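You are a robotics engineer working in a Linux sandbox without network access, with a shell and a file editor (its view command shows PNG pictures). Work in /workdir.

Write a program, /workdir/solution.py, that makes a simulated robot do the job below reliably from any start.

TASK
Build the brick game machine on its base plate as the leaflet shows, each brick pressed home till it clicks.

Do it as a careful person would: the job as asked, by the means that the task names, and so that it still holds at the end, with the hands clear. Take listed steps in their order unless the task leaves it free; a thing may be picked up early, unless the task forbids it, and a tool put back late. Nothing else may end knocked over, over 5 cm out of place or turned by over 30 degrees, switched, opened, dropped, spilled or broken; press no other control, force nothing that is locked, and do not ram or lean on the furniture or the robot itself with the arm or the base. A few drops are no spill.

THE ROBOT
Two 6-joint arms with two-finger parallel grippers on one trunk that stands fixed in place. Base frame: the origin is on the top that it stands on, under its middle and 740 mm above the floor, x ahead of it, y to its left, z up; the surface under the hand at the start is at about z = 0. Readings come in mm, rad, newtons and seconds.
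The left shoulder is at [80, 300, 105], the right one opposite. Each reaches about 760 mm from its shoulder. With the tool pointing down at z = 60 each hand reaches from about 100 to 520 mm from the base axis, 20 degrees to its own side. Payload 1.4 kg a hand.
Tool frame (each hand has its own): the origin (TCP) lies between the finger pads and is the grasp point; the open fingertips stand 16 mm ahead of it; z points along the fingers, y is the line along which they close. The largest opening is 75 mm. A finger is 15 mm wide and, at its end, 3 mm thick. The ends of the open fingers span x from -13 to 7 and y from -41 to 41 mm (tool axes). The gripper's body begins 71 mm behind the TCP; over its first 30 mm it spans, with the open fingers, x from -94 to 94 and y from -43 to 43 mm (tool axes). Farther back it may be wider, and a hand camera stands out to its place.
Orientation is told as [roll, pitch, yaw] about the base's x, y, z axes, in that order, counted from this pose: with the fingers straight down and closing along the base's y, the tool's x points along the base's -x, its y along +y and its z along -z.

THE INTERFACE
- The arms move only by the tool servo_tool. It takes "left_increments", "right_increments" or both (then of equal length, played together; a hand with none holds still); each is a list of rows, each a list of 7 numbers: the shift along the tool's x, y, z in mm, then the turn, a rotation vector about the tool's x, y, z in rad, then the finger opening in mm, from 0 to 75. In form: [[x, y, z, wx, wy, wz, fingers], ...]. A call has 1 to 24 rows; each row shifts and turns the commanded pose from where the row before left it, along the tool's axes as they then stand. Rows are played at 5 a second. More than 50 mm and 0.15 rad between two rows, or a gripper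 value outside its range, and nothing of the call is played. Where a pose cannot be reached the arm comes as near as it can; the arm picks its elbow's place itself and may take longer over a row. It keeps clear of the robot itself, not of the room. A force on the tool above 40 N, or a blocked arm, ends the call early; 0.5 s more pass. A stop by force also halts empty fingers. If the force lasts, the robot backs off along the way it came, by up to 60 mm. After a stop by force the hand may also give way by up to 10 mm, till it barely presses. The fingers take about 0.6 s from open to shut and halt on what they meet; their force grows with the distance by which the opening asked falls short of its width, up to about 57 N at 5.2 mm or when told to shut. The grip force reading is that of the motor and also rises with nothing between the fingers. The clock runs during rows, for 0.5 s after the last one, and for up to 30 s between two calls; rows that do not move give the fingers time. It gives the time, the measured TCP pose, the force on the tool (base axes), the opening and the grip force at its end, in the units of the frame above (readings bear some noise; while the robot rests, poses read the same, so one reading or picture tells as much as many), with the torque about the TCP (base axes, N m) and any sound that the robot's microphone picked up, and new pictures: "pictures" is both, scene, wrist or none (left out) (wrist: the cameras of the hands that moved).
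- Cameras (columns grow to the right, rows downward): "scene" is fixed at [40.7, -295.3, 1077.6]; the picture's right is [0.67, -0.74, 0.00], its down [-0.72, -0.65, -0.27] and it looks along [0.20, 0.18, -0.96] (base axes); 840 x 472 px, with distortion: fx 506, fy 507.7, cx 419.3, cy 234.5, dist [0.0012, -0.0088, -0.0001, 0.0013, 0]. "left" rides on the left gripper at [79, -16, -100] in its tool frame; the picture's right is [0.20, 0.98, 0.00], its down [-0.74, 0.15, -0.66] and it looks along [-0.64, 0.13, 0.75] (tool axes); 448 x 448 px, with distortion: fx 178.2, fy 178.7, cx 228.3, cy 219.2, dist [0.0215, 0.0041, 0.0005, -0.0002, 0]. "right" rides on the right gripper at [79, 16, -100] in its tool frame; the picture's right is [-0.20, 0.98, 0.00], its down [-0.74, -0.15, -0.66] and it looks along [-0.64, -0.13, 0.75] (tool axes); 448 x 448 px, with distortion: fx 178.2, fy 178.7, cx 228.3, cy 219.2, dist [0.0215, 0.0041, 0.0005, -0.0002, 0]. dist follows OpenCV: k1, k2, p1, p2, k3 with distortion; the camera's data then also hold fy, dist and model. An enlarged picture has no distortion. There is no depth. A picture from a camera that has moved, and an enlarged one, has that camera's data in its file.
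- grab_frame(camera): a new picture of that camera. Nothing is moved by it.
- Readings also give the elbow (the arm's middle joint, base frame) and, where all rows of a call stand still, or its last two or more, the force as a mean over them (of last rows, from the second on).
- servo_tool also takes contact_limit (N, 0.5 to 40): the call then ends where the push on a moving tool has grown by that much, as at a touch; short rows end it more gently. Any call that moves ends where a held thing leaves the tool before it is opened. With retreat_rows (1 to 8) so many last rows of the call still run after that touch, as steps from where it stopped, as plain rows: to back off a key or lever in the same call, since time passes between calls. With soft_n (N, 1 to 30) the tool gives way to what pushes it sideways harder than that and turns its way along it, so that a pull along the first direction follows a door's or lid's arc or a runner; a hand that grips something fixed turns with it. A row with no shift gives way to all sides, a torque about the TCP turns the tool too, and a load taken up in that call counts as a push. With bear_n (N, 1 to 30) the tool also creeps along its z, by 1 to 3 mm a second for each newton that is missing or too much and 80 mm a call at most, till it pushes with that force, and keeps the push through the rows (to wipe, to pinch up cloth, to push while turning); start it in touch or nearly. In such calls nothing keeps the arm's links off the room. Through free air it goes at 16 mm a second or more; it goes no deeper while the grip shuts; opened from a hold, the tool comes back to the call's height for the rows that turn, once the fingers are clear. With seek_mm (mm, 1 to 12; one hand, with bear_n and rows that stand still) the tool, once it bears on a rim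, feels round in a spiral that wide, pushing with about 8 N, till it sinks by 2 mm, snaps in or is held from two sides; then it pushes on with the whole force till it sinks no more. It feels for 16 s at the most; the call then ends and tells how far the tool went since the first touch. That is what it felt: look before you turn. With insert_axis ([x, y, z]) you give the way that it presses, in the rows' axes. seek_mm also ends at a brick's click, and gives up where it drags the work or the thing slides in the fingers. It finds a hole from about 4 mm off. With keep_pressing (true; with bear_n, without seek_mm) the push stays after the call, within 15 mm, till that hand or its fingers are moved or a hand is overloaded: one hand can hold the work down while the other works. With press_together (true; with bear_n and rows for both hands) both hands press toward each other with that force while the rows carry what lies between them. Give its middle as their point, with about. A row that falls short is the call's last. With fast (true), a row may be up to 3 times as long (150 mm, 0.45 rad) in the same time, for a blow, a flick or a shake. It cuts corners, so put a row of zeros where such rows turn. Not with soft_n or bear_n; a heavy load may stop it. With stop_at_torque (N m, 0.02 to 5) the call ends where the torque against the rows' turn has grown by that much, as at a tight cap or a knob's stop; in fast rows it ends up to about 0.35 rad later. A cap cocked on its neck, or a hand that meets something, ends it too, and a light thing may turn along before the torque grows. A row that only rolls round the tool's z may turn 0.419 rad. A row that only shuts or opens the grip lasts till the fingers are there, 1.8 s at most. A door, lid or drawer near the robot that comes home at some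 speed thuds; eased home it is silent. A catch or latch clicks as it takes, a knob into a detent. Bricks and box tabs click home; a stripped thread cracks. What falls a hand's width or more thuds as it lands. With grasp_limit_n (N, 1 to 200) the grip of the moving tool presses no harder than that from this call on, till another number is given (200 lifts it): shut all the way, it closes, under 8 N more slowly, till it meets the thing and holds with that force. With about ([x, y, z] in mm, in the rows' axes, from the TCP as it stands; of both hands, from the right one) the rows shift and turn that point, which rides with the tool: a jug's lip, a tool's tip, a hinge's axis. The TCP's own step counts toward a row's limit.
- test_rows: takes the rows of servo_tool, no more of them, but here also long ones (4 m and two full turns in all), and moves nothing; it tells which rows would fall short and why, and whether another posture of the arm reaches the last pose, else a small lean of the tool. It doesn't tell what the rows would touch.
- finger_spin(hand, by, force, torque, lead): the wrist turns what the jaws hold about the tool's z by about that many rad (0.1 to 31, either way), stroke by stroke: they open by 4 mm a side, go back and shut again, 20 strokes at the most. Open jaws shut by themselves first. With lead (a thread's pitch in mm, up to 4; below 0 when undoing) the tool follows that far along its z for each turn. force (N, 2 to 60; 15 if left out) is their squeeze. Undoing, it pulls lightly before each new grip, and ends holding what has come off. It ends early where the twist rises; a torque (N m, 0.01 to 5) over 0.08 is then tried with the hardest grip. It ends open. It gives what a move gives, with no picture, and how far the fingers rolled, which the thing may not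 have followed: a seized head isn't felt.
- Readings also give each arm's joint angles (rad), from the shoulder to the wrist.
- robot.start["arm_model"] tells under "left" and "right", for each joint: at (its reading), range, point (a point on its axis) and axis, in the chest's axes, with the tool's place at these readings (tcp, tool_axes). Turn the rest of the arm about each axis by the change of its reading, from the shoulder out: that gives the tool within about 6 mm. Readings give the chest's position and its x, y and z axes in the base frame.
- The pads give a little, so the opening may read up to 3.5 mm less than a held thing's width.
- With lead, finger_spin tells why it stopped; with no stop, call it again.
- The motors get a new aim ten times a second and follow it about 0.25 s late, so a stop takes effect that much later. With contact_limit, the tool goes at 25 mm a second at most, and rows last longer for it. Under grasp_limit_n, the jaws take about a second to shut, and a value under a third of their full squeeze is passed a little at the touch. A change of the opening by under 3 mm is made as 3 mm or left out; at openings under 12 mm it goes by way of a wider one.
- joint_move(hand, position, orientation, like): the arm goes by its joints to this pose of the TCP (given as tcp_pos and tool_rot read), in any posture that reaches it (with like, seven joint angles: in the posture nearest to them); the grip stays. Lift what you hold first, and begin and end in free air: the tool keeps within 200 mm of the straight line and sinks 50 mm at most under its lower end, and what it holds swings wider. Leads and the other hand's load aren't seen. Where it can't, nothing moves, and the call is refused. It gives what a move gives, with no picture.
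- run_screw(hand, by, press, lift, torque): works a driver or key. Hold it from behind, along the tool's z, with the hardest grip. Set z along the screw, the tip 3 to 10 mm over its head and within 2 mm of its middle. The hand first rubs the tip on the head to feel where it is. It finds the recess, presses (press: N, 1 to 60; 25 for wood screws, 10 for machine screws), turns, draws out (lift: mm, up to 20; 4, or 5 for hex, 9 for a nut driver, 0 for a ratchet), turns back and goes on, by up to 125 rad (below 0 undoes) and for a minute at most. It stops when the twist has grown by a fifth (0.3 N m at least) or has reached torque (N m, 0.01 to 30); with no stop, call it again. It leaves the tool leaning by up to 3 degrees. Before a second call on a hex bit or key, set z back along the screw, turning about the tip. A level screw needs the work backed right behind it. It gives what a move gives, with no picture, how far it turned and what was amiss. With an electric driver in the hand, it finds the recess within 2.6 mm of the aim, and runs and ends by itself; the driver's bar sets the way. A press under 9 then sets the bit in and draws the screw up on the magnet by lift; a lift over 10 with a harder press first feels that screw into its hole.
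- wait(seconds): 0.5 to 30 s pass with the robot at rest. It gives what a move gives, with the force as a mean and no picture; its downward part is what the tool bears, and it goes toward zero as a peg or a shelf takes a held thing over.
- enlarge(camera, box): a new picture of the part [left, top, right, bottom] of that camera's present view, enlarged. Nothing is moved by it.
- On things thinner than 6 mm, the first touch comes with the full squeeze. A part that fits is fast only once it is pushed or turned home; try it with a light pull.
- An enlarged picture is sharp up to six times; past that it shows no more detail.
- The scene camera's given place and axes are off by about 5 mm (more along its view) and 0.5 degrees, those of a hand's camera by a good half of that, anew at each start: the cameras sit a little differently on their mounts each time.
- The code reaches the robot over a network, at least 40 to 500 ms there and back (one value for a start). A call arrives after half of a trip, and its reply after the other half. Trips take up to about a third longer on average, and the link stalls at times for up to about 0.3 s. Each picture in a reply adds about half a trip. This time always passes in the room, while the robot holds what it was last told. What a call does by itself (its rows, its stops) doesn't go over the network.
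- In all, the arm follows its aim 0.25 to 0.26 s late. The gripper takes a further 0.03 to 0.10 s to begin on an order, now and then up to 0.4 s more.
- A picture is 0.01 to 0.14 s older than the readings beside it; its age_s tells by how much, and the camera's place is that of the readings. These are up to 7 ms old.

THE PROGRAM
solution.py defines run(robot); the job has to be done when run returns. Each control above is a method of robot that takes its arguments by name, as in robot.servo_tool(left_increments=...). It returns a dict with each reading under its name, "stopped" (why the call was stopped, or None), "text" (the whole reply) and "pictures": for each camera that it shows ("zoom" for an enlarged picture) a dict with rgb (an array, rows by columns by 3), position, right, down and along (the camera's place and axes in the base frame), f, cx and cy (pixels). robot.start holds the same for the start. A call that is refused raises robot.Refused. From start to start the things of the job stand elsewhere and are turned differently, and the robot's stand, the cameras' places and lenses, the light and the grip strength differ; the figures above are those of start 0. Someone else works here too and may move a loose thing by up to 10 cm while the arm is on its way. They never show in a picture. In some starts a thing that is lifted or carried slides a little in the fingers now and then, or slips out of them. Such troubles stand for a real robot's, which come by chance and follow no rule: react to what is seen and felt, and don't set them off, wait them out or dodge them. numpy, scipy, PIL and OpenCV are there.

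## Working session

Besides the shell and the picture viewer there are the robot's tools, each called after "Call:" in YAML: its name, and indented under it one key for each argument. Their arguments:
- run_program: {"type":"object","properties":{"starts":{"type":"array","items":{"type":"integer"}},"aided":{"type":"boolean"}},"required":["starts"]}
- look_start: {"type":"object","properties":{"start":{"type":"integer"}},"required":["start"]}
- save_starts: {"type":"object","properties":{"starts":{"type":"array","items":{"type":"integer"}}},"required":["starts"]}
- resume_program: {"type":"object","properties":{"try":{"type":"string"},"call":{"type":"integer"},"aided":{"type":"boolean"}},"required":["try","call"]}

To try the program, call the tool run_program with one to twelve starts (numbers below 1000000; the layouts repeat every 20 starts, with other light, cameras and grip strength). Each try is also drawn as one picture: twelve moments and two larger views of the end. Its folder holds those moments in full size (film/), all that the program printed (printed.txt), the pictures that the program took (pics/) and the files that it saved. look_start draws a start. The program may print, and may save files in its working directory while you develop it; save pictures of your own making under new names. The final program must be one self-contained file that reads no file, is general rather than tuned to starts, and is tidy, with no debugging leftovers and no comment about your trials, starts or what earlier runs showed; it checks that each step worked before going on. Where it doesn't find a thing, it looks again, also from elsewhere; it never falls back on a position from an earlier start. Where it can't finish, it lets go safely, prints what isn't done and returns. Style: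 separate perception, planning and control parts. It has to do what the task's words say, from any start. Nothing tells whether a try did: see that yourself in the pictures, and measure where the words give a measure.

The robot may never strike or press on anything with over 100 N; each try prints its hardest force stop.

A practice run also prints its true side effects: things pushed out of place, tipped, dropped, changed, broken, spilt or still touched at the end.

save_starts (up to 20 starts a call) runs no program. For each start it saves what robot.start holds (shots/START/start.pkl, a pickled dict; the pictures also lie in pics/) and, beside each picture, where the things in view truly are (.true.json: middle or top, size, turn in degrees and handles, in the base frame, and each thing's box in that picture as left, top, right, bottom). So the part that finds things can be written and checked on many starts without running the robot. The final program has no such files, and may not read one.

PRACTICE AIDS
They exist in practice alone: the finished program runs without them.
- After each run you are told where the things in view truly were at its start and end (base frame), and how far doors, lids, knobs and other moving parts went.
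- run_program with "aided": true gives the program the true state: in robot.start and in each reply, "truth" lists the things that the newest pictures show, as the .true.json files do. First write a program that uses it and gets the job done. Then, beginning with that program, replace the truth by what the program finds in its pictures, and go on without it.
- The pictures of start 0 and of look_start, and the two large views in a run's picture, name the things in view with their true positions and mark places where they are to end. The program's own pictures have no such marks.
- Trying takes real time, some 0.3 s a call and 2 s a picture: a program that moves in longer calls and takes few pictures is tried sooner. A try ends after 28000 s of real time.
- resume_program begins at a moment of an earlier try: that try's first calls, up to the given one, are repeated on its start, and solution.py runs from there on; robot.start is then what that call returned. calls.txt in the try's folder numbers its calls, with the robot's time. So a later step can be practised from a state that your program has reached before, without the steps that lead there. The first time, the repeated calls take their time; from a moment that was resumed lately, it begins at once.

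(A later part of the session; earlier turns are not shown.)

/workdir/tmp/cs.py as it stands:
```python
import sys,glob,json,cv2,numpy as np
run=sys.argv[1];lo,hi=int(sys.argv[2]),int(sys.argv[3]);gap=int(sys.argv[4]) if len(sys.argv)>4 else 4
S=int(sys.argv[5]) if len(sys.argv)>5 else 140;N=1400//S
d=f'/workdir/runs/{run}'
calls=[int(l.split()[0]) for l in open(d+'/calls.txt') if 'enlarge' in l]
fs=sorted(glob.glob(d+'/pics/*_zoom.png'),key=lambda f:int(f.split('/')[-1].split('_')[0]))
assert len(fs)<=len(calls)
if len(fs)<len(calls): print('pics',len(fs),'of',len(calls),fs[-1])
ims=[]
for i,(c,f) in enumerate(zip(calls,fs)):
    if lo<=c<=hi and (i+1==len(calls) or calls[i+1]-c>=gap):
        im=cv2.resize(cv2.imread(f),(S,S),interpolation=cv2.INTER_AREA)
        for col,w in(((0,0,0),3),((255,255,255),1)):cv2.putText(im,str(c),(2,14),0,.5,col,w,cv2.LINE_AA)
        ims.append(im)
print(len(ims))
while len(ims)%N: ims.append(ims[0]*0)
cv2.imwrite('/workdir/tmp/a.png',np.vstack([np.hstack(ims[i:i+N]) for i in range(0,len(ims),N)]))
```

Call:
run_program:
  starts: [1100,1101,1102,1109,1111,1112,1113,1114,1115,1116,1117,1119]

```text
start 1100: the program ran to its end; ended at 2805 s after 1472 calls; force stops 1, the hardest at 49 N; side effects: none; picture: runs/063_start1100/film.png
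truly, at the start (base frame, mm): grey base plate middle [312.0, -235.0, 14.0], turned -80.0 degrees; purple two-by-four brick middle [379.0, 136.0, 21.0], turned 146.0 degrees; purple two-by-four brick middle [501.0, 166.0, 21.0], turned -173.0 degrees; black two-by-two brick middle [336.0, -119.0, 21.0], turned 75.0 degrees; purple two-by-four brick middle [506.0, 18.0, 21.0], turned 79.0 degrees; purple one-by-two brick middle [89.0, -455.0, 12.0], turned 110.0 degrees; purple two-by-four brick middle [486.0, -87.0, 21.0], turned -148.0 degrees; purple two-by-four brick middle [216.0, 164.0, 17.0], turned -91.0 degrees; purple one-by-four brick middle [229.0, -538.0, 21.0], turned 55.0 degrees; teal two-by-four sloped brick middle [368.0, -458.0, 21.0], turned 128.0 degrees; black two-by-four building plate middle [387.0, -106.0, 14.0], turned -88.0 degrees; red round brick middle [211.0, 17.0, 8.0], turned 88.0 degrees; white one-by-two building plate middle [156.0, -57.0, 5.0], turned -43.0 degrees; teal two-by-four brick middle [371.0, -546.0, 21.0], turned -122.0 degrees; purple one-by-four brick middle [261.0, -129.0, 21.0], turned 0.0 degrees; yellow two-by-four brick middle [474.0, -476.0, 21.0], turned 86.0 degrees
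truly, at the end (base frame, mm): grey base plate middle [136.0, 97.0, 5.0], turned 0.0 degrees; purple two-by-four brick middle [136.0, 81.0, 18.0], turned -180.0 degrees; purple two-by-four brick middle [501.0, 166.0, 21.0], turned -173.0 degrees; black two-by-two brick middle [336.0, -119.0, 21.0], turned 75.0 degrees; purple two-by-four brick middle [455.0, -345.0, 21.0], turned 89.0 degrees; purple one-by-two brick middle [89.0, -455.0, 12.0], turned 110.0 degrees; purple two-by-four brick middle [136.0, 113.0, 18.0], turned 0.0 degrees; purple two-by-four brick middle [149.0, 86.0, 41.0], turned 174.0 degrees; purple one-by-four brick middle [229.0, -538.0, 21.0], turned 55.0 degrees; teal two-by-four sloped brick middle [368.0, -458.0, 21.0], turned 128.0 degrees; black two-by-four building plate middle [387.0, -106.0, 14.0], turned -88.0 degrees; red round brick middle [211.0, 17.0, 8.0], turned 88.0 degrees; white one-by-two building plate middle [156.0, -57.0, 5.0], turned -43.0 degrees; teal two-by-four brick middle [371.0, -546.0, 21.0], turned -122.0 degrees; purple one-by-four brick middle [261.0, -129.0, 21.0], turned 0.0 degrees; yellow two-by-four brick middle [474.0, -476.0, 21.0], turned 86.0 degrees
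 the model was not found
Setback: the model was not found
Setback: the model is not where it was
Setback: the model was not found
Setback: the model was not found
Setback: the model was not found
Setback: the model is not where it was
Setback: the model was not found
Setback: the model was not found
Setback: the model was not found
Setback: the model is not where it was
Setback: the model was not found
Setback: the model was not found
Setback: the model was not found
Setback: the model is not where it was
Setback: the model was not found
Setback: the model was not found
Setback: the model was not found
Setback: the model is not where it was
Setback: the model was not found
Setback: the model was not found
Setback: the model was not found
Setback: the left arm was stopped: stopped in row 2 (left hand): the force on the tool passed its limit at 49 N (the readings are from after the stop); the commanded pose is now the measured one
Setback: the model is not where it was
Setback: the model was not found
Setback: the model was not found
Setback: the model was not found
Setback: the model is not where it was
Setback: the model was not found
Setback: the model was not found
Setback: the model was not found
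Setback: the purple 2x4 brick does not lie as it was seen before
Setback: the model is not where it was
Setback: the model was not found
Setback: the model was not found
Setback: the model was not found
Setback: the purple 2x4 brick does not lie as it was seen before
Setback: the purple 2x4 brick does not lie as it was seen before
Giving up: too many tries have failed
Not done: the purple 2x4 brick of step 2 is not built in
Not done: the purple 2x4 brick of step 3 is not built in
Not done: the black 2x2 brick of step 3 is not built in
Not done: the purple 1x2 brick of step 4 is not built in
Not done: the purple 1x2 brick of step 4 is not built in
Not done: the purple 2x4 brick of step 5 is not built in
Not done: the purple 2x4 brick of step 5 is not built in
Not done: the purple 1x4 brick of step 6 is not built in
Not done: the teal sloped brick of step 6 is not built in
Not done: the black 2x4 plate of step 7 is not built in
Not done: the white 1x2 plate of step 8 is not built in
Not done: the red round brick of step 8 is not built in
Not done: the teal 2x4 brick of step 9 is not built in
Not done: the purple 1x4 brick of step 10 is not built in
Not done: the yellow 2x4 brick of step 10 is not built in
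Not done: the purple 2x4 plate of step 11 is not built in

start 1101: the program ran to its end; ended at 1388 s after 1222 calls; force stops 0; side effects: none; picture: runs/063_start1101/film.png
truly, at the start (base frame, mm): grey base plate middle [390.0, -184.0, 14.0], turned 28.0 degrees; purple two-by-four brick middle [539.0, 45.0, 18.0], turned -5.0 degrees; purple two-by-four brick middle [334.0, 195.0, 12.0], turned 175.0 degrees; black two-by-two brick middle [385.0, -41.0, 21.0], turned -55.0 degrees; purple two-by-four brick middle [253.0, 147.0, 21.0], turned 60.0 degrees; purple one-by-two brick middle [273.0, -602.0, 21.0], turned -28.0 degrees; purple one-by-two brick middle [299.0, -346.0, 21.0], turned 157.0 degrees; purple two-by-four brick middle [492.0, -73.0, 21.0], turned -88.0 degrees; purple two-by-four brick middle [392.0, 82.0, 21.0], turned -73.0 degrees; purple one-by-four brick middle [102.0, -477.0, 12.0], turned -103.0 degrees; teal two-by-four sloped brick middle [369.0, -556.0, 21.0], turned -166.0 degrees; black two-by-four building plate middle [357.0, -430.0, 14.0], turned 54.0 degrees; red round brick middle [255.0, -269.0, 21.0], turned 122.0 degrees; white one-by-two building plate middle [162.0, 82.0, 5.0], turned -43.0 degrees; teal two-by-four brick middle [385.0, -291.0, 21.0], turned 172.0 degrees; yellow two-by-four brick middle [433.0, -489.0, 21.0], turned 63.0 degrees
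truly, at the end (base frame, mm): grey base plate middle [391.0, -188.0, 14.0], turned 31.0 degrees; purple two-by-four brick middle [400.0, -201.0, 66.0], turned 31.0 degrees; purple two-by-four brick middle [383.0, -174.0, 66.0], turned 31.0 degrees; black two-by-two brick middle [378.0, -196.0, 46.0], turned -59.0 degrees; purple two-by-four brick middle [405.0, -179.0, 27.0], turned -59.0 degrees; purple one-by-two brick middle [390.0, -217.0, 46.0], turned -149.0 degrees; purple one-by-two brick middle [365.0, -176.0, 46.0], turned 31.0 degrees; purple two-by-four brick middle [378.0, -196.0, 27.0], turned -59.0 degrees; purple two-by-four brick middle [405.0, -179.0, 46.0], turned 121.0 degrees; purple one-by-four brick middle [412.0, -175.0, 85.0], turned -59.0 degrees; teal two-by-four sloped brick middle [392.0, -188.0, 85.0], turned -149.0 degrees; black two-by-four building plate middle [364.0, -204.0, 78.0], turned 121.0 degrees; red round brick middle [345.0, -188.0, 91.0], turned 35.0 degrees; white one-by-two building plate middle [366.0, -222.0, 85.0], turned -59.0 degrees; teal two-by-four brick middle [405.0, -179.0, 104.0], turned -59.0 degrees; purple one-by-four brick middle [412.0, -175.0, 123.0], turned 121.0 degrees
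Step 2: the purple 2x4 brick is on
Step 2: the purple 2x4 brick is on
Step 3: the purple 2x4 brick is on
Step 3: the black 2x2 brick is on
Step 4: the purple 1x2 brick is on
Step 4: the purple 1x2 brick is on
Step 5: the purple 2x4 brick is on
Step 5: the purple 2x4 brick is on
Step 6: the purple 1x4 brick is on
Step 6: the teal sloped brick is on
Step 7: the black 2x4 plate is on
Setback: the white 1x2 plate was lost from sight
Step 8: the white 1x2 plate is on
Step 8: the red round brick is on
Step 9: the teal 2x4 brick is on
Step 10: the purple 1x4 brick is on
Step 10: the yellow 2x4 brick is on
Step 11: the purple 2x4 plate is on

start 1102: the program ran to its end; ended at 1964 s after 1438 calls; force stops 0; side effects: none; picture: runs/063_start1102/film.png
truly, at the start (base frame, mm): grey base plate middle [340.0, -116.0, 14.0], turned -88.0 degrees; purple two-by-four brick middle [438.0, 128.0, 21.0], turned 87.0 degrees; purple two-by-four brick middle [443.0, 301.0, 18.0], turned 143.0 degrees; black two-by-two brick middle [330.0, -11.0, 21.0], turned 81.0 degrees; purple two-by-four brick middle [264.0, 306.0, 12.0], turned -3.0 degrees; purple one-by-two brick middle [303.0, -430.0, 21.0], turned -151.0 degrees; purple one-by-two brick middle [173.0, -194.0, 12.0], turned 88.0 degrees; purple two-by-four brick middle [457.0, -51.0, 21.0], turned -81.0 degrees; purple two-by-four brick middle [334.0, 63.0, 21.0], turned -70.0 degrees; purple one-by-four brick middle [177.0, -380.0, 12.0], turned -40.0 degrees; teal two-by-four sloped brick middle [457.0, -388.0, 21.0], turned 108.0 degrees; black two-by-four building plate middle [396.0, -223.0, 14.0], turned -54.0 degrees; red round brick middle [100.0, 133.0, 12.0], turned -161.0 degrees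; white one-by-two building plate middle [270.0, -219.0, 14.0], turned 167.0 degrees; teal two-by-four brick middle [340.0, -363.0, 21.0], turned 89.0 degrees; purple one-by-four brick middle [262.0, 21.0, 21.0], turned -29.0 degrees
truly, at the end (base frame, mm): grey base plate middle [342.0, -112.0, 14.0], turned -83.0 degrees; purple two-by-four brick middle [358.0, -110.0, 46.0], turned 97.0 degrees; purple two-by-four brick middle [344.0, -128.0, 66.0], turned 7.0 degrees; purple two-by-four brick middle [340.0, -96.0, 66.0], turned -173.0 degrees; purple one-by-two brick middle [323.0, -90.0, 46.0], turned 7.0 degrees; purple two-by-four brick middle [358.0, -110.0, 27.0], turned -83.0 degrees; purple two-by-four brick middle [326.0, -114.0, 27.0], turned -83.0 degrees; purple one-by-four brick middle [366.0, -109.0, 123.0], turned -83.0 degrees; teal two-by-four sloped brick middle [342.0, -112.0, 85.0], turned -173.0 degrees; black two-by-four building plate middle [310.0, -115.0, 78.0], turned -83.0 degrees; red round brick middle [300.0, -93.0, 91.0], turned 167.0 degrees; white one-by-two building plate middle [304.0, -132.0, 85.0], turned 97.0 degrees; teal two-by-four brick middle [358.0, -110.0, 104.0], turned -83.0 degrees; purple one-by-four brick middle [366.0, -109.0, 85.0], turned 97.0 degrees; yellow two-by-four brick middle [342.0, -112.0, 123.0], turned 97.0 degrees; purple two-by-four building plate middle [358.0, -110.0, 136.0], turned 97.0 degrees
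Step 2: the purple 2x4 brick is on
Step 2: the purple 2x4 brick is on
Step 3: the purple 2x4 brick is on
Step 3: the black 2x2 brick is on
Step 4: the purple 1x2 brick is on
Step 4: the purple 1x2 brick is on
Step 5: the purple 2x4 brick is on
Step 5: the purple 2x4 brick is on
Step 6: the purple 1x4 brick is on
Step 6: the teal sloped brick is on
Step 7: the black 2x4 plate is on
Setback: a part of the model has come loose
Step 8: the white 1x2 plate is on
Step 8: the red round brick is on
Step 9: the teal 2x4 brick is on
Step 10: the purple 1x4 brick is on
Step 10: the yellow 2x4 brick is on
Step 11: the purple 2x4 plate is on
Not confirmed: 1 of the parts gave no click, even when pressed again

start 1109: the program ran to its end; ended at 1574 s after 1361 calls; force stops 0; side effects: none; picture: runs/063_start1109/film.png
truly, at the start (base frame, mm): grey base plate middle [362.0, -28.0, 14.0], turned 39.0 degrees; purple two-by-four brick middle [371.0, 323.0, 21.0], turned 16.0 degrees; purple two-by-four brick middle [473.0, 171.0, 21.0], turned 75.0 degrees; black two-by-two brick middle [367.0, 101.0, 21.0], turned -92.0 degrees; purple two-by-four brick middle [523.0, 305.0, 21.0], turned 62.0 degrees; purple one-by-two brick middle [191.0, -85.0, 12.0], turned -126.0 degrees; purple two-by-four brick middle [513.0, -108.0, 21.0], turned -97.0 degrees; purple two-by-four brick middle [326.0, 210.0, 21.0], turned 168.0 degrees; purple one-by-four brick middle [207.0, -430.0, 17.0], turned 130.0 degrees; teal two-by-four sloped brick middle [410.0, -349.0, 21.0], turned -46.0 degrees; black two-by-four building plate middle [406.0, -166.0, 14.0], turned 74.0 degrees; red round brick middle [135.0, 144.0, 12.0], turned -172.0 degrees; white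 one-by-two building plate middle [138.0, -135.0, 5.0], turned -75.0 degrees; teal two-by-four brick middle [318.0, -173.0, 21.0], turned 155.0 degrees; purple one-by-four brick middle [179.0, 106.0, 12.0], turned -170.0 degrees; yellow two-by-four brick middle [340.0, -440.0, 21.0], turned -104.0 degrees
truly, at the end (base frame, mm): grey base plate middle [346.0, -15.0, 14.0], turned 41.0 degrees; purple two-by-four brick middle [334.0, -25.0, 27.0], turned 131.0 degrees; purple two-by-four brick middle [358.0, -4.0, 46.0], turned 131.0 degrees; black two-by-two brick middle [334.0, -25.0, 46.0], turned -49.0 degrees; purple two-by-four brick middle [356.0, -27.0, 66.0], turned 41.0 degrees; purple two-by-four brick middle [358.0, -4.0, 27.0], turned 131.0 degrees; teal two-by-four sloped brick middle [346.0, -15.0, 85.0], turned -139.0 degrees; black two-by-four building plate middle [322.0, -36.0, 78.0], turned 131.0 degrees; red round brick middle [300.0, -22.0, 91.0], turned -134.0 degrees; white one-by-two building plate middle [326.0, -53.0, 85.0], turned 131.0 degrees; teal two-by-four brick middle [358.0, -4.0, 104.0], turned 131.0 degrees; yellow two-by-four brick middle [346.0, -15.0, 123.0], turned -49.0 degrees; purple two-by-four building plate middle [358.0, -4.0, 136.0], turned -49.0 degrees; beige project board middle [375.0, -65.0, 5.0], turned -90.0 degrees
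Step 2: the purple 2x4 brick is on
Step 2: the purple 2x4 brick is on
Step 3: the purple 2x4 brick is on
Step 3: the black 2x2 brick is on
Step 4: the purple 1x2 brick is on
Step 4: the purple 1x2 brick is on
Step 5: the purple 2x4 brick is on
Step 5: the purple 2x4 brick is on
Step 6: the purple 1x4 brick is on
Step 6: the teal sloped brick is on
Step 7: the black 2x4 plate is on
Step 8: the white 1x2 plate is on
Step 8: the red round brick is on
Step 9: the teal 2x4 brick is on
Step 10: the purple 1x4 brick is on
Step 10: the yellow 2x4 brick is on
Step 11: the purple 2x4 plate is on

start 1111: the program ran to its end; ended at 2532 s after 1632 calls; force stops 0; side effects: none; picture: runs/063_start1111/film.png
truly, at the start (base frame, mm): grey base plate middle [330.0, -62.0, 14.0], turned 86.0 degrees; purple two-by-four brick middle [445.0, 290.0, 20.0], turned -124.0 degrees; purple two-by-four brick middle [371.0, 275.0, 21.0], turned 90.0 degrees; black two-by-two brick middle [399.0, 34.0, 21.0], turned -59.0 degrees; purple two-by-four brick middle [520.0, 167.0, 21.0], turned 84.0 degrees; purple one-by-two brick middle [288.0, -460.0, 21.0], turned 150.0 degrees; purple one-by-two brick middle [199.0, -23.0, 8.0], turned -92.0 degrees; purple two-by-four brick middle [481.0, 71.0, 21.0], turned -3.0 degrees; purple two-by-four brick middle [427.0, 190.0, 21.0], turned -37.0 degrees; purple one-by-four brick middle [96.0, -459.0, 12.0], turned 2.0 degrees; teal two-by-four sloped brick middle [313.0, -387.0, 21.0], turned -174.0 degrees; black two-by-four building plate middle [335.0, -201.0, 14.0], turned 65.0 degrees; red round brick middle [187.0, -228.0, 12.0], turned -60.0 degrees; white one-by-two building plate middle [218.0, 132.0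, 12.0], turned 170.0 degrees; teal two-by-four brick middle [488.0, -348.0, 21.0], turned 131.0 degrees; purple one-by-four brick middle [230.0, 214.0, 21.0], turned 118.0 degrees
truly, at the end (base frame, mm): grey base plate middle [332.0, -61.0, 14.0], turned 84.0 degrees; purple two-by-four brick middle [334.0, -45.0, 66.0], turned 174.0 degrees; purple two-by-four brick middle [316.0, -60.0, 27.0], turned 84.0 degrees; purple two-by-four brick middle [331.0, -77.0, 66.0], turned -6.0 degrees; purple two-by-four brick middle [348.0, -63.0, 46.0], turned -96.0 degrees; purple two-by-four brick middle [348.0, -63.0, 27.0], turned -96.0 degrees; purple one-by-four brick middle [356.0, -64.0, 123.0], turned -96.0 degrees; teal two-by-four sloped brick middle [332.0, -61.0, 85.0], turned 174.0 degrees; black two-by-four building plate middle [300.0, -58.0, 78.0], turned 84.0 degrees; red round brick middle [295.0, -34.0, 91.0], turned 26.0 degrees; white one-by-two building plate middle [291.0, -73.0, 85.0], turned -96.0 degrees; teal two-by-four brick middle [348.0, -63.0, 104.0], turned -96.0 degrees; purple one-by-four brick middle [356.0, -64.0, 85.0], turned 84.0 degrees; yellow two-by-four brick middle [332.0, -61.0, 123.0], turned -95.0 degrees; purple two-by-four building plate middle [348.0, -63.0, 136.0], turned 85.0 degrees; beige project board middle [375.0, -115.0, 5.0], turned -90.0 degrees
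Step 2: the purple 2x4 brick is on
Step 2: the purple 2x4 brick is on
Step 3: the purple 2x4 brick is on
Step 3: the black 2x2 brick is on
Step 4: the purple 1x2 brick is on
Step 4: the purple 1x2 brick is on
Step 5: the purple 2x4 brick is on
Step 5: the purple 2x4 brick is on
Setback: the purple 1x4 brick does not lie as it was seen before
Step 6: the purple 1x4 brick is on
Step 6: the teal sloped brick is on
Step 7: the black 2x4 plate is on
Setback: a part of the model has come loose
Step 8: the white 1x2 plate is on
Step 8: the red round brick is on
Step 9: the teal 2x4 brick is on
Step 10: the purple 1x4 brick is on
Step 10: the yellow 2x4 brick is on
Step 11: the purple 2x4 plate is on
Not confirmed: 1 of the parts gave no click, even when pressed again

start 1112: the program ran to its end; ended at 1553 s after 1208 calls; force stops 0; side effects: none; picture: runs/063_start1112/film.png
truly, at the start (base frame, mm): grey base plate middle [336.0, -84.0, 14.0], turned 91.0 degrees; purple two-by-four brick middle [383.0, 24.0, 21.0], turned -68.0 degrees; purple two-by-four brick middle [371.0, 117.0, 21.0], turned 85.0 degrees; black two-by-two brick middle [385.0, -165.0, 21.0], turned -162.0 degrees; purple two-by-four brick middle [459.0, 239.0, 21.0], turned -48.0 degrees; purple one-by-two brick middle [243.0, -485.0, 21.0], turned -126.0 degrees; purple one-by-two brick middle [232.0, -82.0, 21.0], turned 88.0 degrees; purple two-by-four brick middle [458.0, -121.0, 21.0], turned -173.0 degrees; purple two-by-four brick middle [322.0, 104.0, 21.0], turned 92.0 degrees; purple one-by-four brick middle [146.0, -349.0, 12.0], turned -105.0 degrees; teal two-by-four sloped brick middle [396.0, -444.0, 21.0], turned 95.0 degrees; black two-by-four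 building plate middle [472.0, -405.0, 14.0], turned -63.0 degrees; red round brick middle [144.0, 189.0, 12.0], turned 52.0 degrees; white one-by-two building plate middle [237.0, -131.0, 14.0], turned -157.0 degrees; teal two-by-four brick middle [321.0, -266.0, 21.0], turned 93.0 degrees; purple one-by-four brick middle [124.0, 78.0, 12.0], turned 135.0 degrees
truly, at the end (base frame, mm): grey base plate middle [339.0, -84.0, 14.0], turned 92.0 degrees; purple two-by-four brick middle [323.0, -85.0, 27.0], turned -88.0 degrees; purple two-by-four brick middle [338.0, -68.0, 66.0], turned -178.0 degrees; purple two-by-four brick middle [355.0, -84.0, 46.0], turned -88.0 degrees; purple one-by-two brick middle [324.0, -109.0, 46.0], turned 2.0 degrees; purple two-by-four brick middle [339.0, -100.0, 66.0], turned -178.0 degrees; purple one-by-four brick middle [363.0, -83.0, 123.0], turned -88.0 degrees; teal two-by-four sloped brick middle [339.0, -84.0, 85.0], turned -178.0 degrees; black two-by-four building plate middle [307.0, -85.0, 78.0], turned -88.0 degrees; red round brick middle [298.0, -62.0, 91.0], turned -31.0 degrees; white one-by-two building plate middle [299.0, -102.0, 85.0], turned 92.0 degrees; teal two-by-four brick middle [355.0, -83.0, 104.0], turned 92.0 degrees; purple one-by-four brick middle [363.0, -83.0, 85.0], turned 92.0 degrees; yellow two-by-four brick middle [339.0, -84.0, 123.0], turned -88.0 degrees; purple two-by-four building plate middle [355.0, -83.0, 136.0], turned 92.0 degrees; beige project board middle [375.0, -115.0, 5.0], turned -90.0 degrees
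Step 2: the purple 2x4 brick is on
Step 2: the purple 2x4 brick is on
Step 3: the purple 2x4 brick is on
Step 3: the black 2x2 brick is on
Step 4: the purple 1x2 brick is on
Step 4: the purple 1x2 brick is on
Step 5: the purple 2x4 brick is on
Step 5: the purple 2x4 brick is on
Step 6: the purple 1x4 brick is on
Step 6: the teal sloped brick is on
Step 7: the black 2x4 plate is on
Step 8: the white 1x2 plate is on
Step 8: the red round brick is on
Step 9: the teal 2x4 brick is on
Step 10: the purple 1x4 brick is on
Step 10: the yellow 2x4 brick is on
Step 11: the purple 2x4 plate is on

start 1113: the program ran to its end; ended at 1650 s after 1347 calls; force stops 0; side effects: none; picture: runs/063_start1113/film.png
truly, at the start (base frame, mm): grey base plate middle [399.0, 40.0, 14.0], turned -32.0 degrees; purple two-by-four brick middle [330.0, 429.0, 21.0], turned -58.0 degrees; purple two-by-four brick middle [394.0, 280.0, 21.0], turned 76.0 degrees; black two-by-two brick middle [325.0, 324.0, 21.0], turned -135.0 degrees; purple two-by-four brick middle [247.0, 432.0, 21.0], turned -155.0 degrees; purple one-by-two brick middle [215.0, -273.0, 17.0], turned -33.0 degrees; purple one-by-two brick middle [205.0, -91.0, 8.0], turned 59.0 degrees; purple two-by-four brick middle [485.0, 227.0, 21.0], turned -4.0 degrees; purple two-by-four brick middle [489.0, 410.0, 21.0], turned -135.0 degrees; purple one-by-four brick middle [235.0, -338.0, 21.0], turned 79.0 degrees; teal two-by-four sloped brick middle [320.0, -214.0, 21.0], turned 0.0 degrees; black two-by-four building plate middle [432.0, -225.0, 14.0], turned 180.0 degrees; red round brick middle [309.0, 197.0, 21.0], turned 166.0 degrees; white one-by-two building plate middle [200.0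, 160.0, 5.0], turned 30.0 degrees; teal two-by-four brick middle [321.0, -116.0, 21.0], turned 93.0 degrees; purple one-by-four brick middle [279.0, 153.0, 21.0], turned -22.0 degrees
truly, at the end (base frame, mm): grey base plate middle [407.0, 40.0, 14.0], turned -31.0 degrees; purple two-by-four brick middle [393.0, 48.0, 27.0], turned -121.0 degrees; purple two-by-four brick middle [421.0, 32.0, 27.0], turned -121.0 degrees; black two-by-two brick middle [393.0, 48.0, 46.0], turned -122.0 degrees; purple two-by-four brick middle [421.0, 32.0, 46.0], turned 59.0 degrees; purple one-by-two brick middle [381.0, 28.0, 46.0], turned -31.0 degrees; purple two-by-four brick middle [415.0, 54.0, 66.0], turned -31.0 degrees; purple two-by-four brick middle [399.0, 26.0, 66.0], turned 149.0 degrees; purple one-by-four brick middle [428.0, 27.0, 123.0], turned -121.0 degrees; teal two-by-four sloped brick middle [407.0, 40.0, 85.0], turned 149.0 degrees; black two-by-four building plate middle [380.0, 57.0, 78.0], turned -121.0 degrees; red round brick middle [385.0, 81.0, 91.0], turned -137.0 degrees; white one-by-two building plate middle [365.0, 47.0, 85.0], turned 58.0 degrees; teal two-by-four brick middle [421.0, 32.0, 104.0], turned 59.0 degrees; purple one-by-four brick middle [428.0, 28.0, 85.0], turned 59.0 degrees; yellow two-by-four brick middle [407.0, 40.0, 123.0], turned -121.0 degrees
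Step 2: the purple 2x4 brick is on
Step 2: the purple 2x4 brick is on
Step 3: the purple 2x4 brick is on
Step 3: the black 2x2 brick is on
Step 4: the purple 1x2 brick is on
Step 4: the purple 1x2 brick is on
Step 5: the purple 2x4 brick is on
Step 5: the purple 2x4 brick is on
Step 6: the purple 1x4 brick is on
Setback: the teal sloped brick does not lie as it was seen before
Step 6: the teal sloped brick is on
Step 7: the black 2x4 plate is on
Step 8: the white 1x2 plate is on
Step 8: the red round brick is on
Step 9: the teal 2x4 brick is on
Step 10: the purple 1x4 brick is on
Setback: the yellow 2x4 brick cannot be seated as it is held
Step 10: the yellow 2x4 brick is on
Step 11: the purple 2x4 plate is on

start 1114: the program ran to its end; ended at 1928 s after 1315 calls; force stops 0; side effects: none; picture: runs/063_start1114/film.png
truly, at the start (base frame, mm): grey base plate middle [382.0, -222.0, 14.0], turned -18.0 degrees; purple two-by-four brick middle [320.0, 88.0, 21.0], turned 54.0 degrees; purple two-by-four brick middle [382.0, -112.0, 21.0], turned 82.0 degrees; black two-by-two brick middle [395.0, 35.0, 21.0], turned -146.0 degrees; purple two-by-four brick middle [473.0, 82.0, 21.0], turned 143.0 degrees; purple one-by-two brick middle [192.0, -554.0, 12.0], turned 143.0 degrees; purple one-by-two brick middle [218.0, -268.0, 8.0], turned 104.0 degrees; purple two-by-four brick middle [484.0, -18.0, 21.0], turned 118.0 degrees; purple two-by-four brick middle [326.0, -7.0, 21.0], turned 93.0 degrees; purple one-by-four brick middle [99.0, -515.0, 12.0], turned -52.0 degrees; teal two-by-four sloped brick middle [447.0, -551.0, 21.0], turned 9.0 degrees; black two-by-four building plate middle [479.0, -465.0, 14.0], turned 163.0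 degrees; red round brick middle [258.0, -155.0, 21.0], turned -152.0 degrees; white one-by-two building plate middle [150.0, -291.0, 5.0], turned 11.0 degrees; teal two-by-four brick middle [395.0, -313.0, 21.0], turned 3.0 degrees; purple one-by-four brick middle [205.0, -24.0, 8.0], turned 84.0 degrees
truly, at the end (base frame, mm): grey base plate middle [386.0, -227.0, 14.0], turned -20.0 degrees; purple two-by-four brick middle [401.0, -232.0, 46.0], turned 70.0 degrees; purple two-by-four brick middle [371.0, -221.0, 27.0], turned 70.0 degrees; black two-by-two brick middle [371.0, -221.0, 46.0], turned 160.0 degrees; purple two-by-four brick middle [380.0, -242.0, 66.0], turned 160.0 degrees; purple one-by-two brick middle [379.0, -199.0, 46.0], turned -20.0 degrees; purple one-by-two brick middle [363.0, -244.0, 46.0], turned -20.0 degrees; purple two-by-four brick middle [401.0, -232.0, 27.0], turned 70.0 degrees; purple one-by-four brick middle [408.0, -235.0, 85.0], turned 70.0 degrees; teal two-by-four sloped brick middle [386.0, -227.0, 85.0], turned 160.0 degrees; black two-by-four building plate middle [356.0, -216.0, 78.0], turned -110.0 degrees; red round brick middle [356.0, -191.0, 91.0], turned -127.0 degrees; white one-by-two building plate middle [343.0, -228.0, 85.0], turned -110.0 degrees; teal two-by-four brick middle [401.0, -232.0, 104.0], turned 70.0 degrees; purple one-by-four brick middle [409.0, -235.0, 123.0], turned -110.0 degrees; yellow two-by-four brick middle [386.0, -227.0, 123.0], turned -110.0 degrees
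Step 2: the purple 2x4 brick is on
Step 2: the purple 2x4 brick is on
Step 3: the purple 2x4 brick is on
Step 3: the black 2x2 brick is on
Step 4: the purple 1x2 brick is on
Step 4: the purple 1x2 brick is on
Step 5: the purple 2x4 brick is on
Step 5: the purple 2x4 brick is on
Step 6: the purple 1x4 brick is on
Step 6: the teal sloped brick is on
Step 7: the black 2x4 plate is on
Step 8: the white 1x2 plate is on
Step 8: the red round brick is on
Step 9: the teal 2x4 brick is on
Step 10: the purple 1x4 brick is on
Step 10: the yellow 2x4 brick is on
Step 11: the purple 2x4 plate is on

start 1115: the program ran to its end; ended at 2248 s after 1685 calls; force stops 0; side effects: none; picture: runs/063_start1115/film.png
truly, at the start (base frame, mm): grey base plate middle [349.0, 38.0, 14.0], turned 94.0 degrees; purple two-by-four brick middle [529.0, 269.0, 20.0], turned -13.0 degrees; purple two-by-four brick middle [385.0, 379.0, 21.0], turned -17.0 degrees; black two-by-two brick middle [372.0, 125.0, 21.0], turned 55.0 degrees; purple two-by-four brick middle [383.0, 282.0, 21.0], turned 41.0 degrees; purple one-by-two brick middle [288.0, -392.0, 21.0], turned 28.0 degrees; purple one-by-two brick middle [156.0, 140.0, 12.0], turned -151.0 degrees; purple two-by-four brick middle [460.0, -23.0, 21.0], turned -61.0 degrees; purple two-by-four brick middle [398.0, 186.0, 21.0], turned -167.0 degrees; purple one-by-four brick middle [228.0, -357.0, 21.0], turned -99.0 degrees; teal two-by-four sloped brick middle [317.0, -291.0, 21.0], turned -5.0 degrees; black two-by-four building plate middle [360.0, -176.0, 14.0], turned -143.0 degrees; red round brick middle [141.0, 232.0, 12.0], turned -72.0 degrees; white one-by-two building plate middle [187.0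, 0.0, 5.0], turned -112.0 degrees; teal two-by-four brick middle [370.0, -258.0, 21.0], turned -80.0 degrees; purple one-by-four brick middle [217.0, 193.0, 19.0], turned 22.0 degrees
truly, at the end (base frame, mm): grey base plate middle [284.0, -14.0, 14.0], turned 98.0 degrees; purple two-by-four brick middle [287.0, -29.0, 66.0], turned 8.0 degrees; purple two-by-four brick middle [300.0, -11.0, 27.0], turned -82.0 degrees; black two-by-two brick middle [268.0, -16.0, 46.0], turned 8.0 degrees; purple two-by-four brick middle [300.0, -11.0, 46.0], turned -82.0 degrees; purple one-by-two brick middle [272.0, -40.0, 46.0], turned -172.0 degrees; purple two-by-four brick middle [268.0, -16.0, 27.0], turned -82.0 degrees; purple two-by-four brick middle [282.0, 2.0, 66.0], turned -172.0 degrees; purple one-by-four brick middle [308.0, -10.0, 85.0], turned 98.0 degrees; teal two-by-four sloped brick middle [284.0, -14.0, 85.0], turned -172.0 degrees; black two-by-four building plate middle [253.0, -18.0, 78.0], turned -82.0 degrees; red round brick middle [241.0, 5.0, 91.0], turned 157.0 degrees; white one-by-two building plate middle [247.0, -35.0, 85.0], turned 98.0 degrees; teal two-by-four brick middle [300.0, -11.0, 104.0], turned 98.0 degrees; purple one-by-four brick middle [308.0, -10.0, 123.0], turned -82.0 degrees; yellow two-by-four brick middle [285.0, -13.0, 123.0], turned 98.0 degrees
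Setback: the base plate was moved while it was measured
Step 2: the purple 2x4 brick is on
Step 2: the purple 2x4 brick is on
Step 3: the purple 2x4 brick is on
Step 3: the black 2x2 brick is on
Step 4: the purple 1x2 brick is on
Step 4: the purple 1x2 brick is on
Step 5: the purple 2x4 brick is on
Step 5: the purple 2x4 brick is on
Step 6: the purple 1x4 brick is on
Step 6: the teal sloped brick is on
Step 7: the black 2x4 plate is on
Setback: the white 1x2 plate was lost from sight
Setback: a part of the model has come loose
Step 8: the white 1x2 plate is on
Step 8: the red round brick is on
Step 9: the teal 2x4 brick is on
Step 10: the purple 1x4 brick is on
Step 10: the yellow 2x4 brick is on
Step 11: the purple 2x4 plate is on
Not confirmed: 1 of the parts gave no click, even when pressed again

start 1116: the program ran to its end; ended at 1676 s after 1373 calls; force stops 0; side effects: none; picture: runs/063_start1116/film.png
truly, at the start (base frame, mm): grey base plate middle [265.0, -69.0, 14.0], turned -111.0 degrees; purple two-by-four brick middle [398.0, 352.0, 17.0], turned 9.0 degrees; purple two-by-four brick middle [277.0, 342.0, 19.0], turned 125.0 degrees; black two-by-two brick middle [274.0, -167.0, 21.0], turned -117.0 degrees; purple two-by-four brick middle [465.0, 215.0, 21.0], turned -3.0 degrees; purple one-by-two brick middle [211.0, -308.0, 21.0], turned -97.0 degrees; purple one-by-two brick middle [161.0, -268.0, 17.0], turned 149.0 degrees; purple two-by-four brick middle [409.0, 101.0, 21.0], turned 129.0 degrees; purple two-by-four brick middle [272.0, 154.0, 21.0], turned 92.0 degrees; purple one-by-four brick middle [154.0, -437.0, 8.0], turned 78.0 degrees; teal two-by-four sloped brick middle [434.0, -305.0, 21.0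], turned 84.0 degrees; black two-by-four building plate middle [286.0, -331.0, 14.0], turned 91.0 degrees; red round brick middle [147.0, 53.0, 8.0], turned 88.0 degrees; white one-by-two building plate middle [165.0, -5.0, 11.0], turned 132.0 degrees; teal two-by-four brick middle [371.0, -404.0, 21.0], turned -123.0 degrees; purple one-by-four brick middle [131.0, 103.0, 12.0], turned 3.0 degrees
truly, at the end (base frame, mm): grey base plate middle [270.0, -66.0, 14.0], turned -113.0 degrees; purple two-by-four brick middle [276.0, -51.0, 66.0], turned 157.0 degrees; purple two-by-four brick middle [263.0, -81.0, 66.0], turned -23.0 degrees; purple two-by-four brick middle [284.0, -72.0, 46.0], turned -113.0 degrees; purple one-by-two brick middle [246.0, -82.0, 46.0], turned -23.0 degrees; purple two-by-four brick middle [255.0, -60.0, 27.0], turned 67.0 degrees; purple two-by-four brick middle [284.0, -72.0, 27.0], turned 67.0 degrees; teal two-by-four sloped brick middle [270.0, -66.0, 85.0], turned 157.0 degrees; black two-by-four building plate middle [240.0, -54.0, 78.0], turned 67.0 degrees; red round brick middle [242.0, -28.0, 91.0], turned -120.0 degrees; white one-by-two building plate middle [227.0, -65.0, 85.0], turned -113.0 degrees; teal two-by-four brick middle [284.0, -72.0, 104.0], turned -113.0 degrees; yellow two-by-four brick middle [270.0, -66.0, 123.0], turned -113.0 degrees; purple two-by-four building plate middle [285.0, -72.0, 136.0], turned 67.0 degrees; beige project board middle [325.0, -65.0, 5.0], turned -90.0 degrees
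Step 2: the purple 2x4 brick is on
Step 2: the purple 2x4 brick is on
Step 3: the purple 2x4 brick is on
Step 3: the black 2x2 brick is on
Step 4: the purple 1x2 brick is on
Step 4: the purple 1x2 brick is on
Step 5: the purple 2x4 brick is on
Step 5: the purple 2x4 brick is on
Step 6: the purple 1x4 brick is on
Step 6: the teal sloped brick is on
Step 7: the black 2x4 plate is on
Step 8: the white 1x2 plate is on
Step 8: the red round brick is on
Step 9: the teal 2x4 brick is on
Step 10: the purple 1x4 brick is on
Step 10: the yellow 2x4 brick is on
Step 11: the purple 2x4 plate is on

start 1117: the program ran to its end; ended at 2016 s after 1311 calls; force stops 0; side effects: none; picture: runs/063_start1117/film.png
truly, at the start (base frame, mm): grey base plate middle [371.0, -239.0, 14.0], turned 160.0 degrees; purple two-by-four brick middle [338.0, 85.0, 21.0], turned -150.0 degrees; purple two-by-four brick middle [451.0, 192.0, 19.0], turned -65.0 degrees; black two-by-two brick middle [314.0, -114.0, 21.0], turned -57.0 degrees; purple two-by-four brick middle [516.0, 83.0, 21.0], turned 101.0 degrees; purple one-by-two brick middle [309.0, -589.0, 21.0], turned 92.0 degrees; purple one-by-two brick middle [277.0, -394.0, 21.0], turned -106.0 degrees; purple two-by-four brick middle [498.0, -55.0, 21.0], turned 77.0 degrees; purple two-by-four brick middle [260.0, 212.0, 17.0], turned -45.0 degrees; purple one-by-four brick middle [119.0, -494.0, 12.0], turned 75.0 degrees; teal two-by-four sloped brick middle [459.0, -472.0, 21.0], turned 173.0 degrees; black two-by-four building plate middle [336.0, -373.0, 14.0], turned 73.0 degrees; red round brick middle [209.0, 122.0, 8.0], turned 90.0 degrees; white one-by-two building plate middle [191.0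, -91.0, 5.0], turned 87.0 degrees; teal two-by-four brick middle [404.0, -59.0, 21.0], turned -3.0 degrees; purple one-by-four brick middle [209.0, 34.0, 18.0], turned 138.0 degrees
truly, at the end (base frame, mm): grey base plate middle [371.0, -240.0, 14.0], turned 159.0 degrees; purple two-by-four brick middle [386.0, -245.0, 27.0], turned -111.0 degrees; purple two-by-four brick middle [365.0, -255.0, 66.0], turned -21.0 degrees; black two-by-two brick middle [356.0, -234.0, 46.0], turned -111.0 degrees; purple two-by-four brick middle [386.0, -245.0, 46.0], turned 69.0 degrees; purple one-by-two brick middle [348.0, -257.0, 46.0], turned 159.0 degrees; purple one-by-two brick middle [365.0, -212.0, 46.0], turned -21.0 degrees; purple two-by-four brick middle [356.0, -234.0, 27.0], turned 69.0 degrees; purple one-by-four brick middle [394.0, -248.0, 85.0], turned -111.0 degrees; teal two-by-four sloped brick middle [371.0, -240.0, 85.0], turned 159.0 degrees; black two-by-four building plate middle [341.0, -228.0, 78.0], turned 69.0 degrees; red round brick middle [342.0, -203.0, 91.0], turned 66.0 degrees; white one-by-two building plate middle [328.0, -241.0, 85.0], turned 70.0 degrees; teal two-by-four brick middle [386.0, -245.0, 104.0], turned 69.0 degrees; purple one-by-four brick middle [394.0, -248.0, 123.0], turned 69.0 degrees; yellow two-by-four brick middle [371.0, -240.0, 123.0], turned -111.0 degrees
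Step 2: the purple 2x4 brick is on
Step 2: the purple 2x4 brick is on
Step 3: the purple 2x4 brick is on
Step 3: the black 2x2 brick is on
Step 4: the purple 1x2 brick is on
Step 4: the purple 1x2 brick is on
Step 5: the purple 2x4 brick is on
Step 5: the purple 2x4 brick is on
Step 6: the purple 1x4 brick is on
Step 6: the teal sloped brick is on
Step 7: the black 2x4 plate is on
Step 8: the white 1x2 plate is on
Step 8: the red round brick is on
Step 9: the teal 2x4 brick is on
Step 10: the purple 1x4 brick is on
Step 10: the yellow 2x4 brick is on
Step 11: the purple 2x4 plate is on

start 1119: the program ran to its end; ended at 1401 s after 1187 calls; force stops 1, the hardest at 40 N; side effects: none; picture: runs/063_start1119/film.png
truly, at the start (base frame, mm): grey base plate middle [366.0, 6.0, 14.0], turned 68.0 degrees; purple two-by-four brick middle [426.0, 350.0, 21.0], turned -15.0 degrees; purple two-by-four brick middle [238.0, 382.0, 21.0], turned 162.0 degrees; black two-by-two brick middle [313.0, 110.0, 21.0], turned 118.0 degrees; purple two-by-four brick middle [500.0, 312.0, 21.0], turned -110.0 degrees; purple one-by-two brick middle [302.0, -390.0, 21.0], turned -2.0 degrees; purple one-by-two brick middle [240.0, 25.0, 21.0], turned 174.0 degrees; purple two-by-four brick middle [508.0, 31.0, 21.0], turned 114.0 degrees; purple two-by-four brick middle [322.0, 204.0, 21.0], turned 92.0 degrees; purple one-by-four brick middle [209.0, -234.0, 12.0], turned -86.0 degrees; teal two-by-four sloped brick middle [319.0, -286.0, 21.0], turned -26.0 degrees; black two-by-four building plate middle [466.0, -260.0, 14.0], turned 15.0 degrees; red round brick middle [114.0, 186.0, 12.0], turned 128.0 degrees; white one-by-two building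 plate middle [170.0, -126.0, 5.0], turned -71.0 degrees; teal two-by-four brick middle [363.0, -165.0, 21.0], turned -78.0 degrees; purple one-by-four brick middle [239.0, 129.0, 21.0], turned -125.0 degrees
truly, at the end (base frame, mm): grey base plate middle [366.0, 19.0, 14.0], turned 77.0 degrees; purple two-by-four brick middle [381.0, 15.0, 46.0], turned -103.0 degrees; purple two-by-four brick middle [350.0, 22.0, 27.0], turned 77.0 degrees; black two-by-two brick middle [350.0, 22.0, 46.0], turned 167.0 degrees; purple two-by-four brick middle [381.0, 15.0, 27.0], turned 77.0 degrees; purple one-by-two brick middle [345.0, -1.0, 46.0], turned 167.0 degrees; purple two-by-four brick middle [362.0, 3.0, 66.0], turned 167.0 degrees; purple two-by-four brick middle [369.0, 34.0, 66.0], turned 167.0 degrees; purple one-by-four brick middle [389.0, 14.0, 123.0], turned -103.0 degrees; teal two-by-four sloped brick middle [366.0, 19.0, 85.0], turned 167.0 degrees; black two-by-four building plate middle [335.0, 26.0, 78.0], turned 77.0 degrees; red round brick middle [332.0, 51.0, 91.0], turned 5.0 degrees; white one-by-two building plate middle [323.0, 12.0, 85.0], turned 77.0 degrees; teal two-by-four brick middle [382.0, 15.0, 104.0], turned -103.0 degrees; purple one-by-four brick middle [389.0, 14.0, 85.0], turned -103.0 degrees; yellow two-by-four brick middle [366.0, 19.0, 123.0], turned -103.0 degrees
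Setback: the purple 2x4 brick does not lie as it was seen before
Step 2: the purple 2x4 brick is on
Step 2: the purple 2x4 brick is on
Step 3: the purple 2x4 brick is on
Step 3: the black 2x2 brick is on
Step 4: the purple 1x2 brick is on
Step 4: the purple 1x2 brick is on
Step 5: the purple 2x4 brick is on
Step 5: the purple 2x4 brick is on
Step 6: the purple 1x4 brick is on
Step 6: the teal sloped brick is on
Step 7: the black 2x4 plate is on
Step 8: the white 1x2 plate is on
Step 8: the red round brick is on
Step 9: the teal 2x4 brick is on
Step 10: the purple 1x4 brick is on
Step 10: the yellow 2x4 brick is on
Step 11: the purple 2x4 plate is on
```

```bash
cd /workdir; head -30 runs/063_start1100/printed.txt | cut -c1-200; grep -n -v -E "servo_tool$|enlarge$|joint_move$|test_rows$" runs/063_start1100/calls.txt | head
```

```text
Step 2: the purple 2x4 brick is on
Setback: the purple 2x4 brick pushes the model along
Setback: the model is not where it was
Setback: the model was not found
Setback: the model was not found
Setback: the model was not found
Setback: the purple 2x4 brick does not lie as it was seen before
Setback: the purple 2x4 brick does not lie as it was seen before
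Setback: the purple 2x4 brick does not lie as it was seen before
Setback: the purple 2x4 brick does not lie as it was seen before
Setback: the purple 2x4 brick does not lie as it was seen before
Setback: the model is not where it was
Setback: the model was not found
Setback: the model was not found
Setback: the model was not found
Setback: the model is not where it was
Setback: the model was not found
Setback: the model was not found
Setback: the model was not found
Setback: the model is not where it was
Setback: the model was not found
Setback: the model was not found
Setback: the model was not found
Setback: the model is not where it was
Setback: the model was not found
Setback: the model was not found
Setback: the model was not found
Setback: the model is not where it was
Setback: the model was not found
Setback: the model was not found
```

View /workdir/runs/063_start1100/film.png

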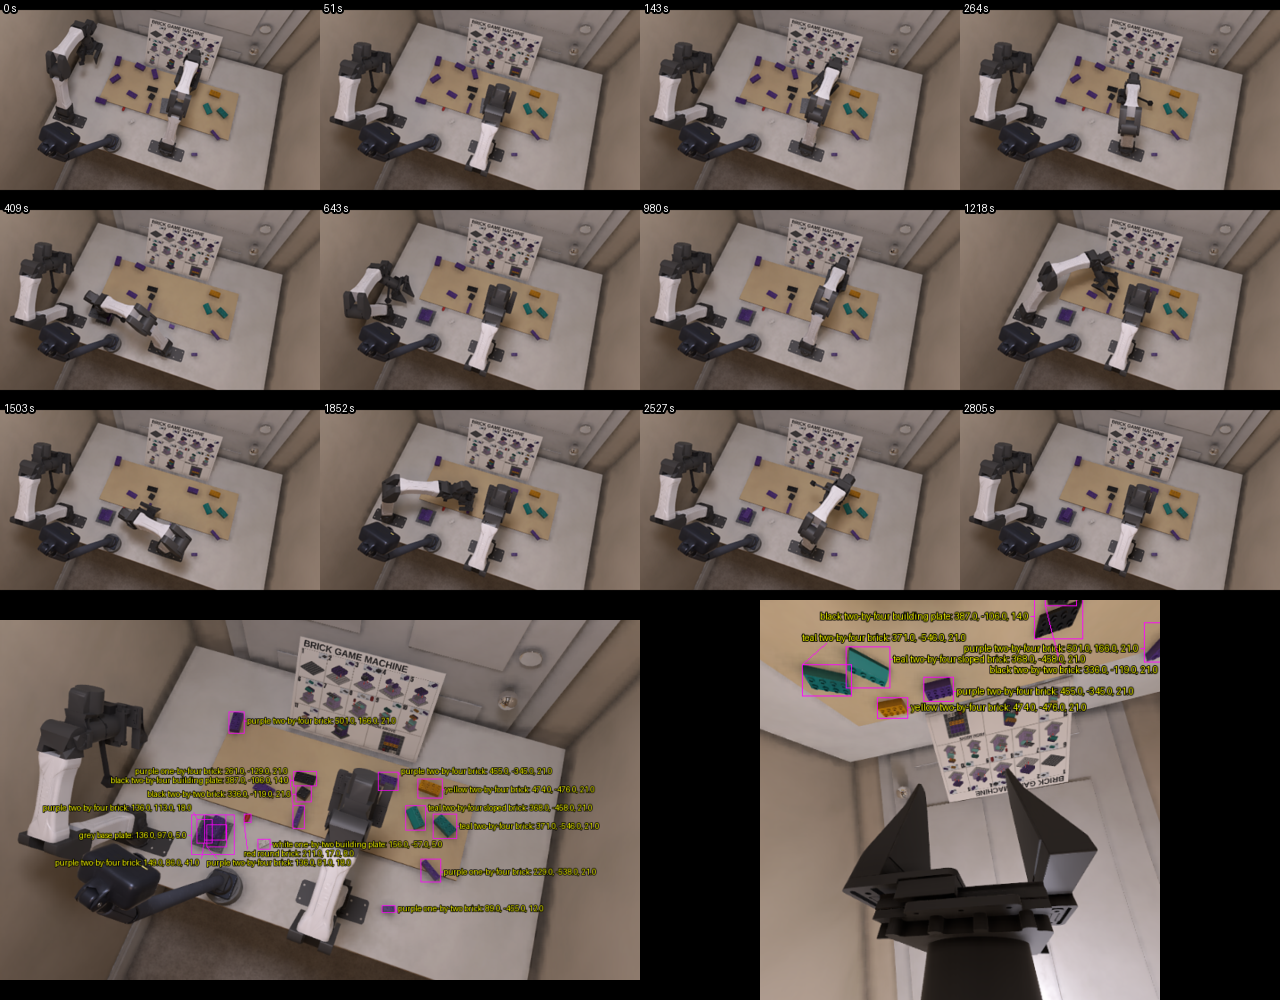

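```bash
cd /workdir && awk '$2>200 && $2<420 {printf "%s:%s:%s ", $1,$2,substr($4,1,1)}' runs/063_start1100/calls.txt; echo; python3 tmp/cs.py 063_start1100 125 235 1 200
```

```text
105:224.1:s 106:224.1:e 107:225.3:s 108:226.5:s 109:227.4:s 110:228.4:s 111:229.6:s 112:229.6:e 113:230.7:s 114:231.6:s 115:232.6:s 116:233.6:s 117:233.6:e 118:234.9:s 119:235.7:s 120:237.2:s 121:237.3:e 122:240.5:s 123:240.6:e 124:241.6:s 125:242.8:s 126:243.8:s 127:244.9:s 128:245.0:e 129:246.3:s 130:246.3:e 131:247.5:s 132:247.6:e 133:248.7:s 134:248.7:e 135:250.1:s 136:251.0:s 137:251.1:e 138:253.3:s 139:254.2:s 140:254.3:e 141:256.4:s 142:257.4:s 143:257.5:e 144:259.6:s 145:260.6:s 146:260.7:e 147:262.8:s 148:263.8:s 149:263.8:e 150:265.0:s 151:267.0:s 152:268.2:s 153:269.0:s 154:270.4:s 155:273.9:s 156:273.9:e 157:275.6:s 158:276.9:s 159:277.9:s 160:278.7:s 161:279.8:s 162:279.9:e 163:280.9:s 164:281.9:s 165:282.0:e 166:283.0:s 167:283.1:e 168:284.8:s 169:285.7:s 170:287.0:s 171:287.1:e 172:290.7:s 173:290.8:e 174:292.1:s 175:292.8:s 176:294.0:s 177:295.0:s 178:295.9:s 179:297.1:s 180:297.2:e 181:298.3:s 182:298.4:e 183:299.5:s 184:299.6:e 185:300.9:s 186:301.9:s 187:301.9:e 188:303.2:s 189:303.3:e 190:304.4:s 191:304.5:e 192:305.6:s 193:305.7:e 194:306.9:s 195:306.9:e 196:308.2:s 197:309.2:s 198:309.3:e 199:311.4:s 200:312.4:s 201:312.5:e 202:314.6:s 203:315.6:s 204:315.6:e 205:316.6:s 206:317.4:j 207:318.4:s 208:318.4:e 209:319.6:s 210:320.5:j 211:321.4:s 212:321.5:e 213:323.0:s 214:323.8:j 215:324.8:s 216:324.8:e 217:326.2:s 218:327.0:j 219:327.9:s 220:328.0:e 221:329.1:s 222:330.3:s 223:330.3:e 224:331.5:s 225:331.6:e 226:332.7:s 227:332.7:e 228:333.9:s 229:333.9:e 230:335.1:s 231:335.1:e 232:336.2:s 233:336.3:e 234:337.4:s 235:337.5:e 236:338.6:s 237:338.7:e 238:339.8:s 239:340.6:s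 240:342.2:s 241:345.6:s 242:346.4:s 243:347.9:s 244:349.1:s 245:350.3:s 246:351.4:s 247:352.4:s 248:353.8:s 249:354.5:s 250:356.1:s 251:357.1:s 252:357.1:e 253:362.5:s 254:363.2:j 255:366.2:s 256:366.3:e 257:368.8:j 258:371.8:s 259:372.6:j 260:373.5:s 261:373.6:t 262:379.0:s 263:380.0:s 264:380.1:e 265:381.6:s 266:382.8:s 267:383.5:s 268:384.7:s 269:384.8:e 270:386.5:s 271:387.3:s 272:388.6:s 273:388.7:e 274:394.4:s 275:395.1:s 276:395.2:e 277:396.5:s 278:397.3:s 279:398.8:s 280:402.3:s 281:403.0:s 282:404.6:s 283:406.6:s 284:408.6:s 285:410.6:s 286:411.5:s 287:412.7:s 288:413.4:s 289:415.0:s 290:416.0:s 291:416.0:e 
37
```

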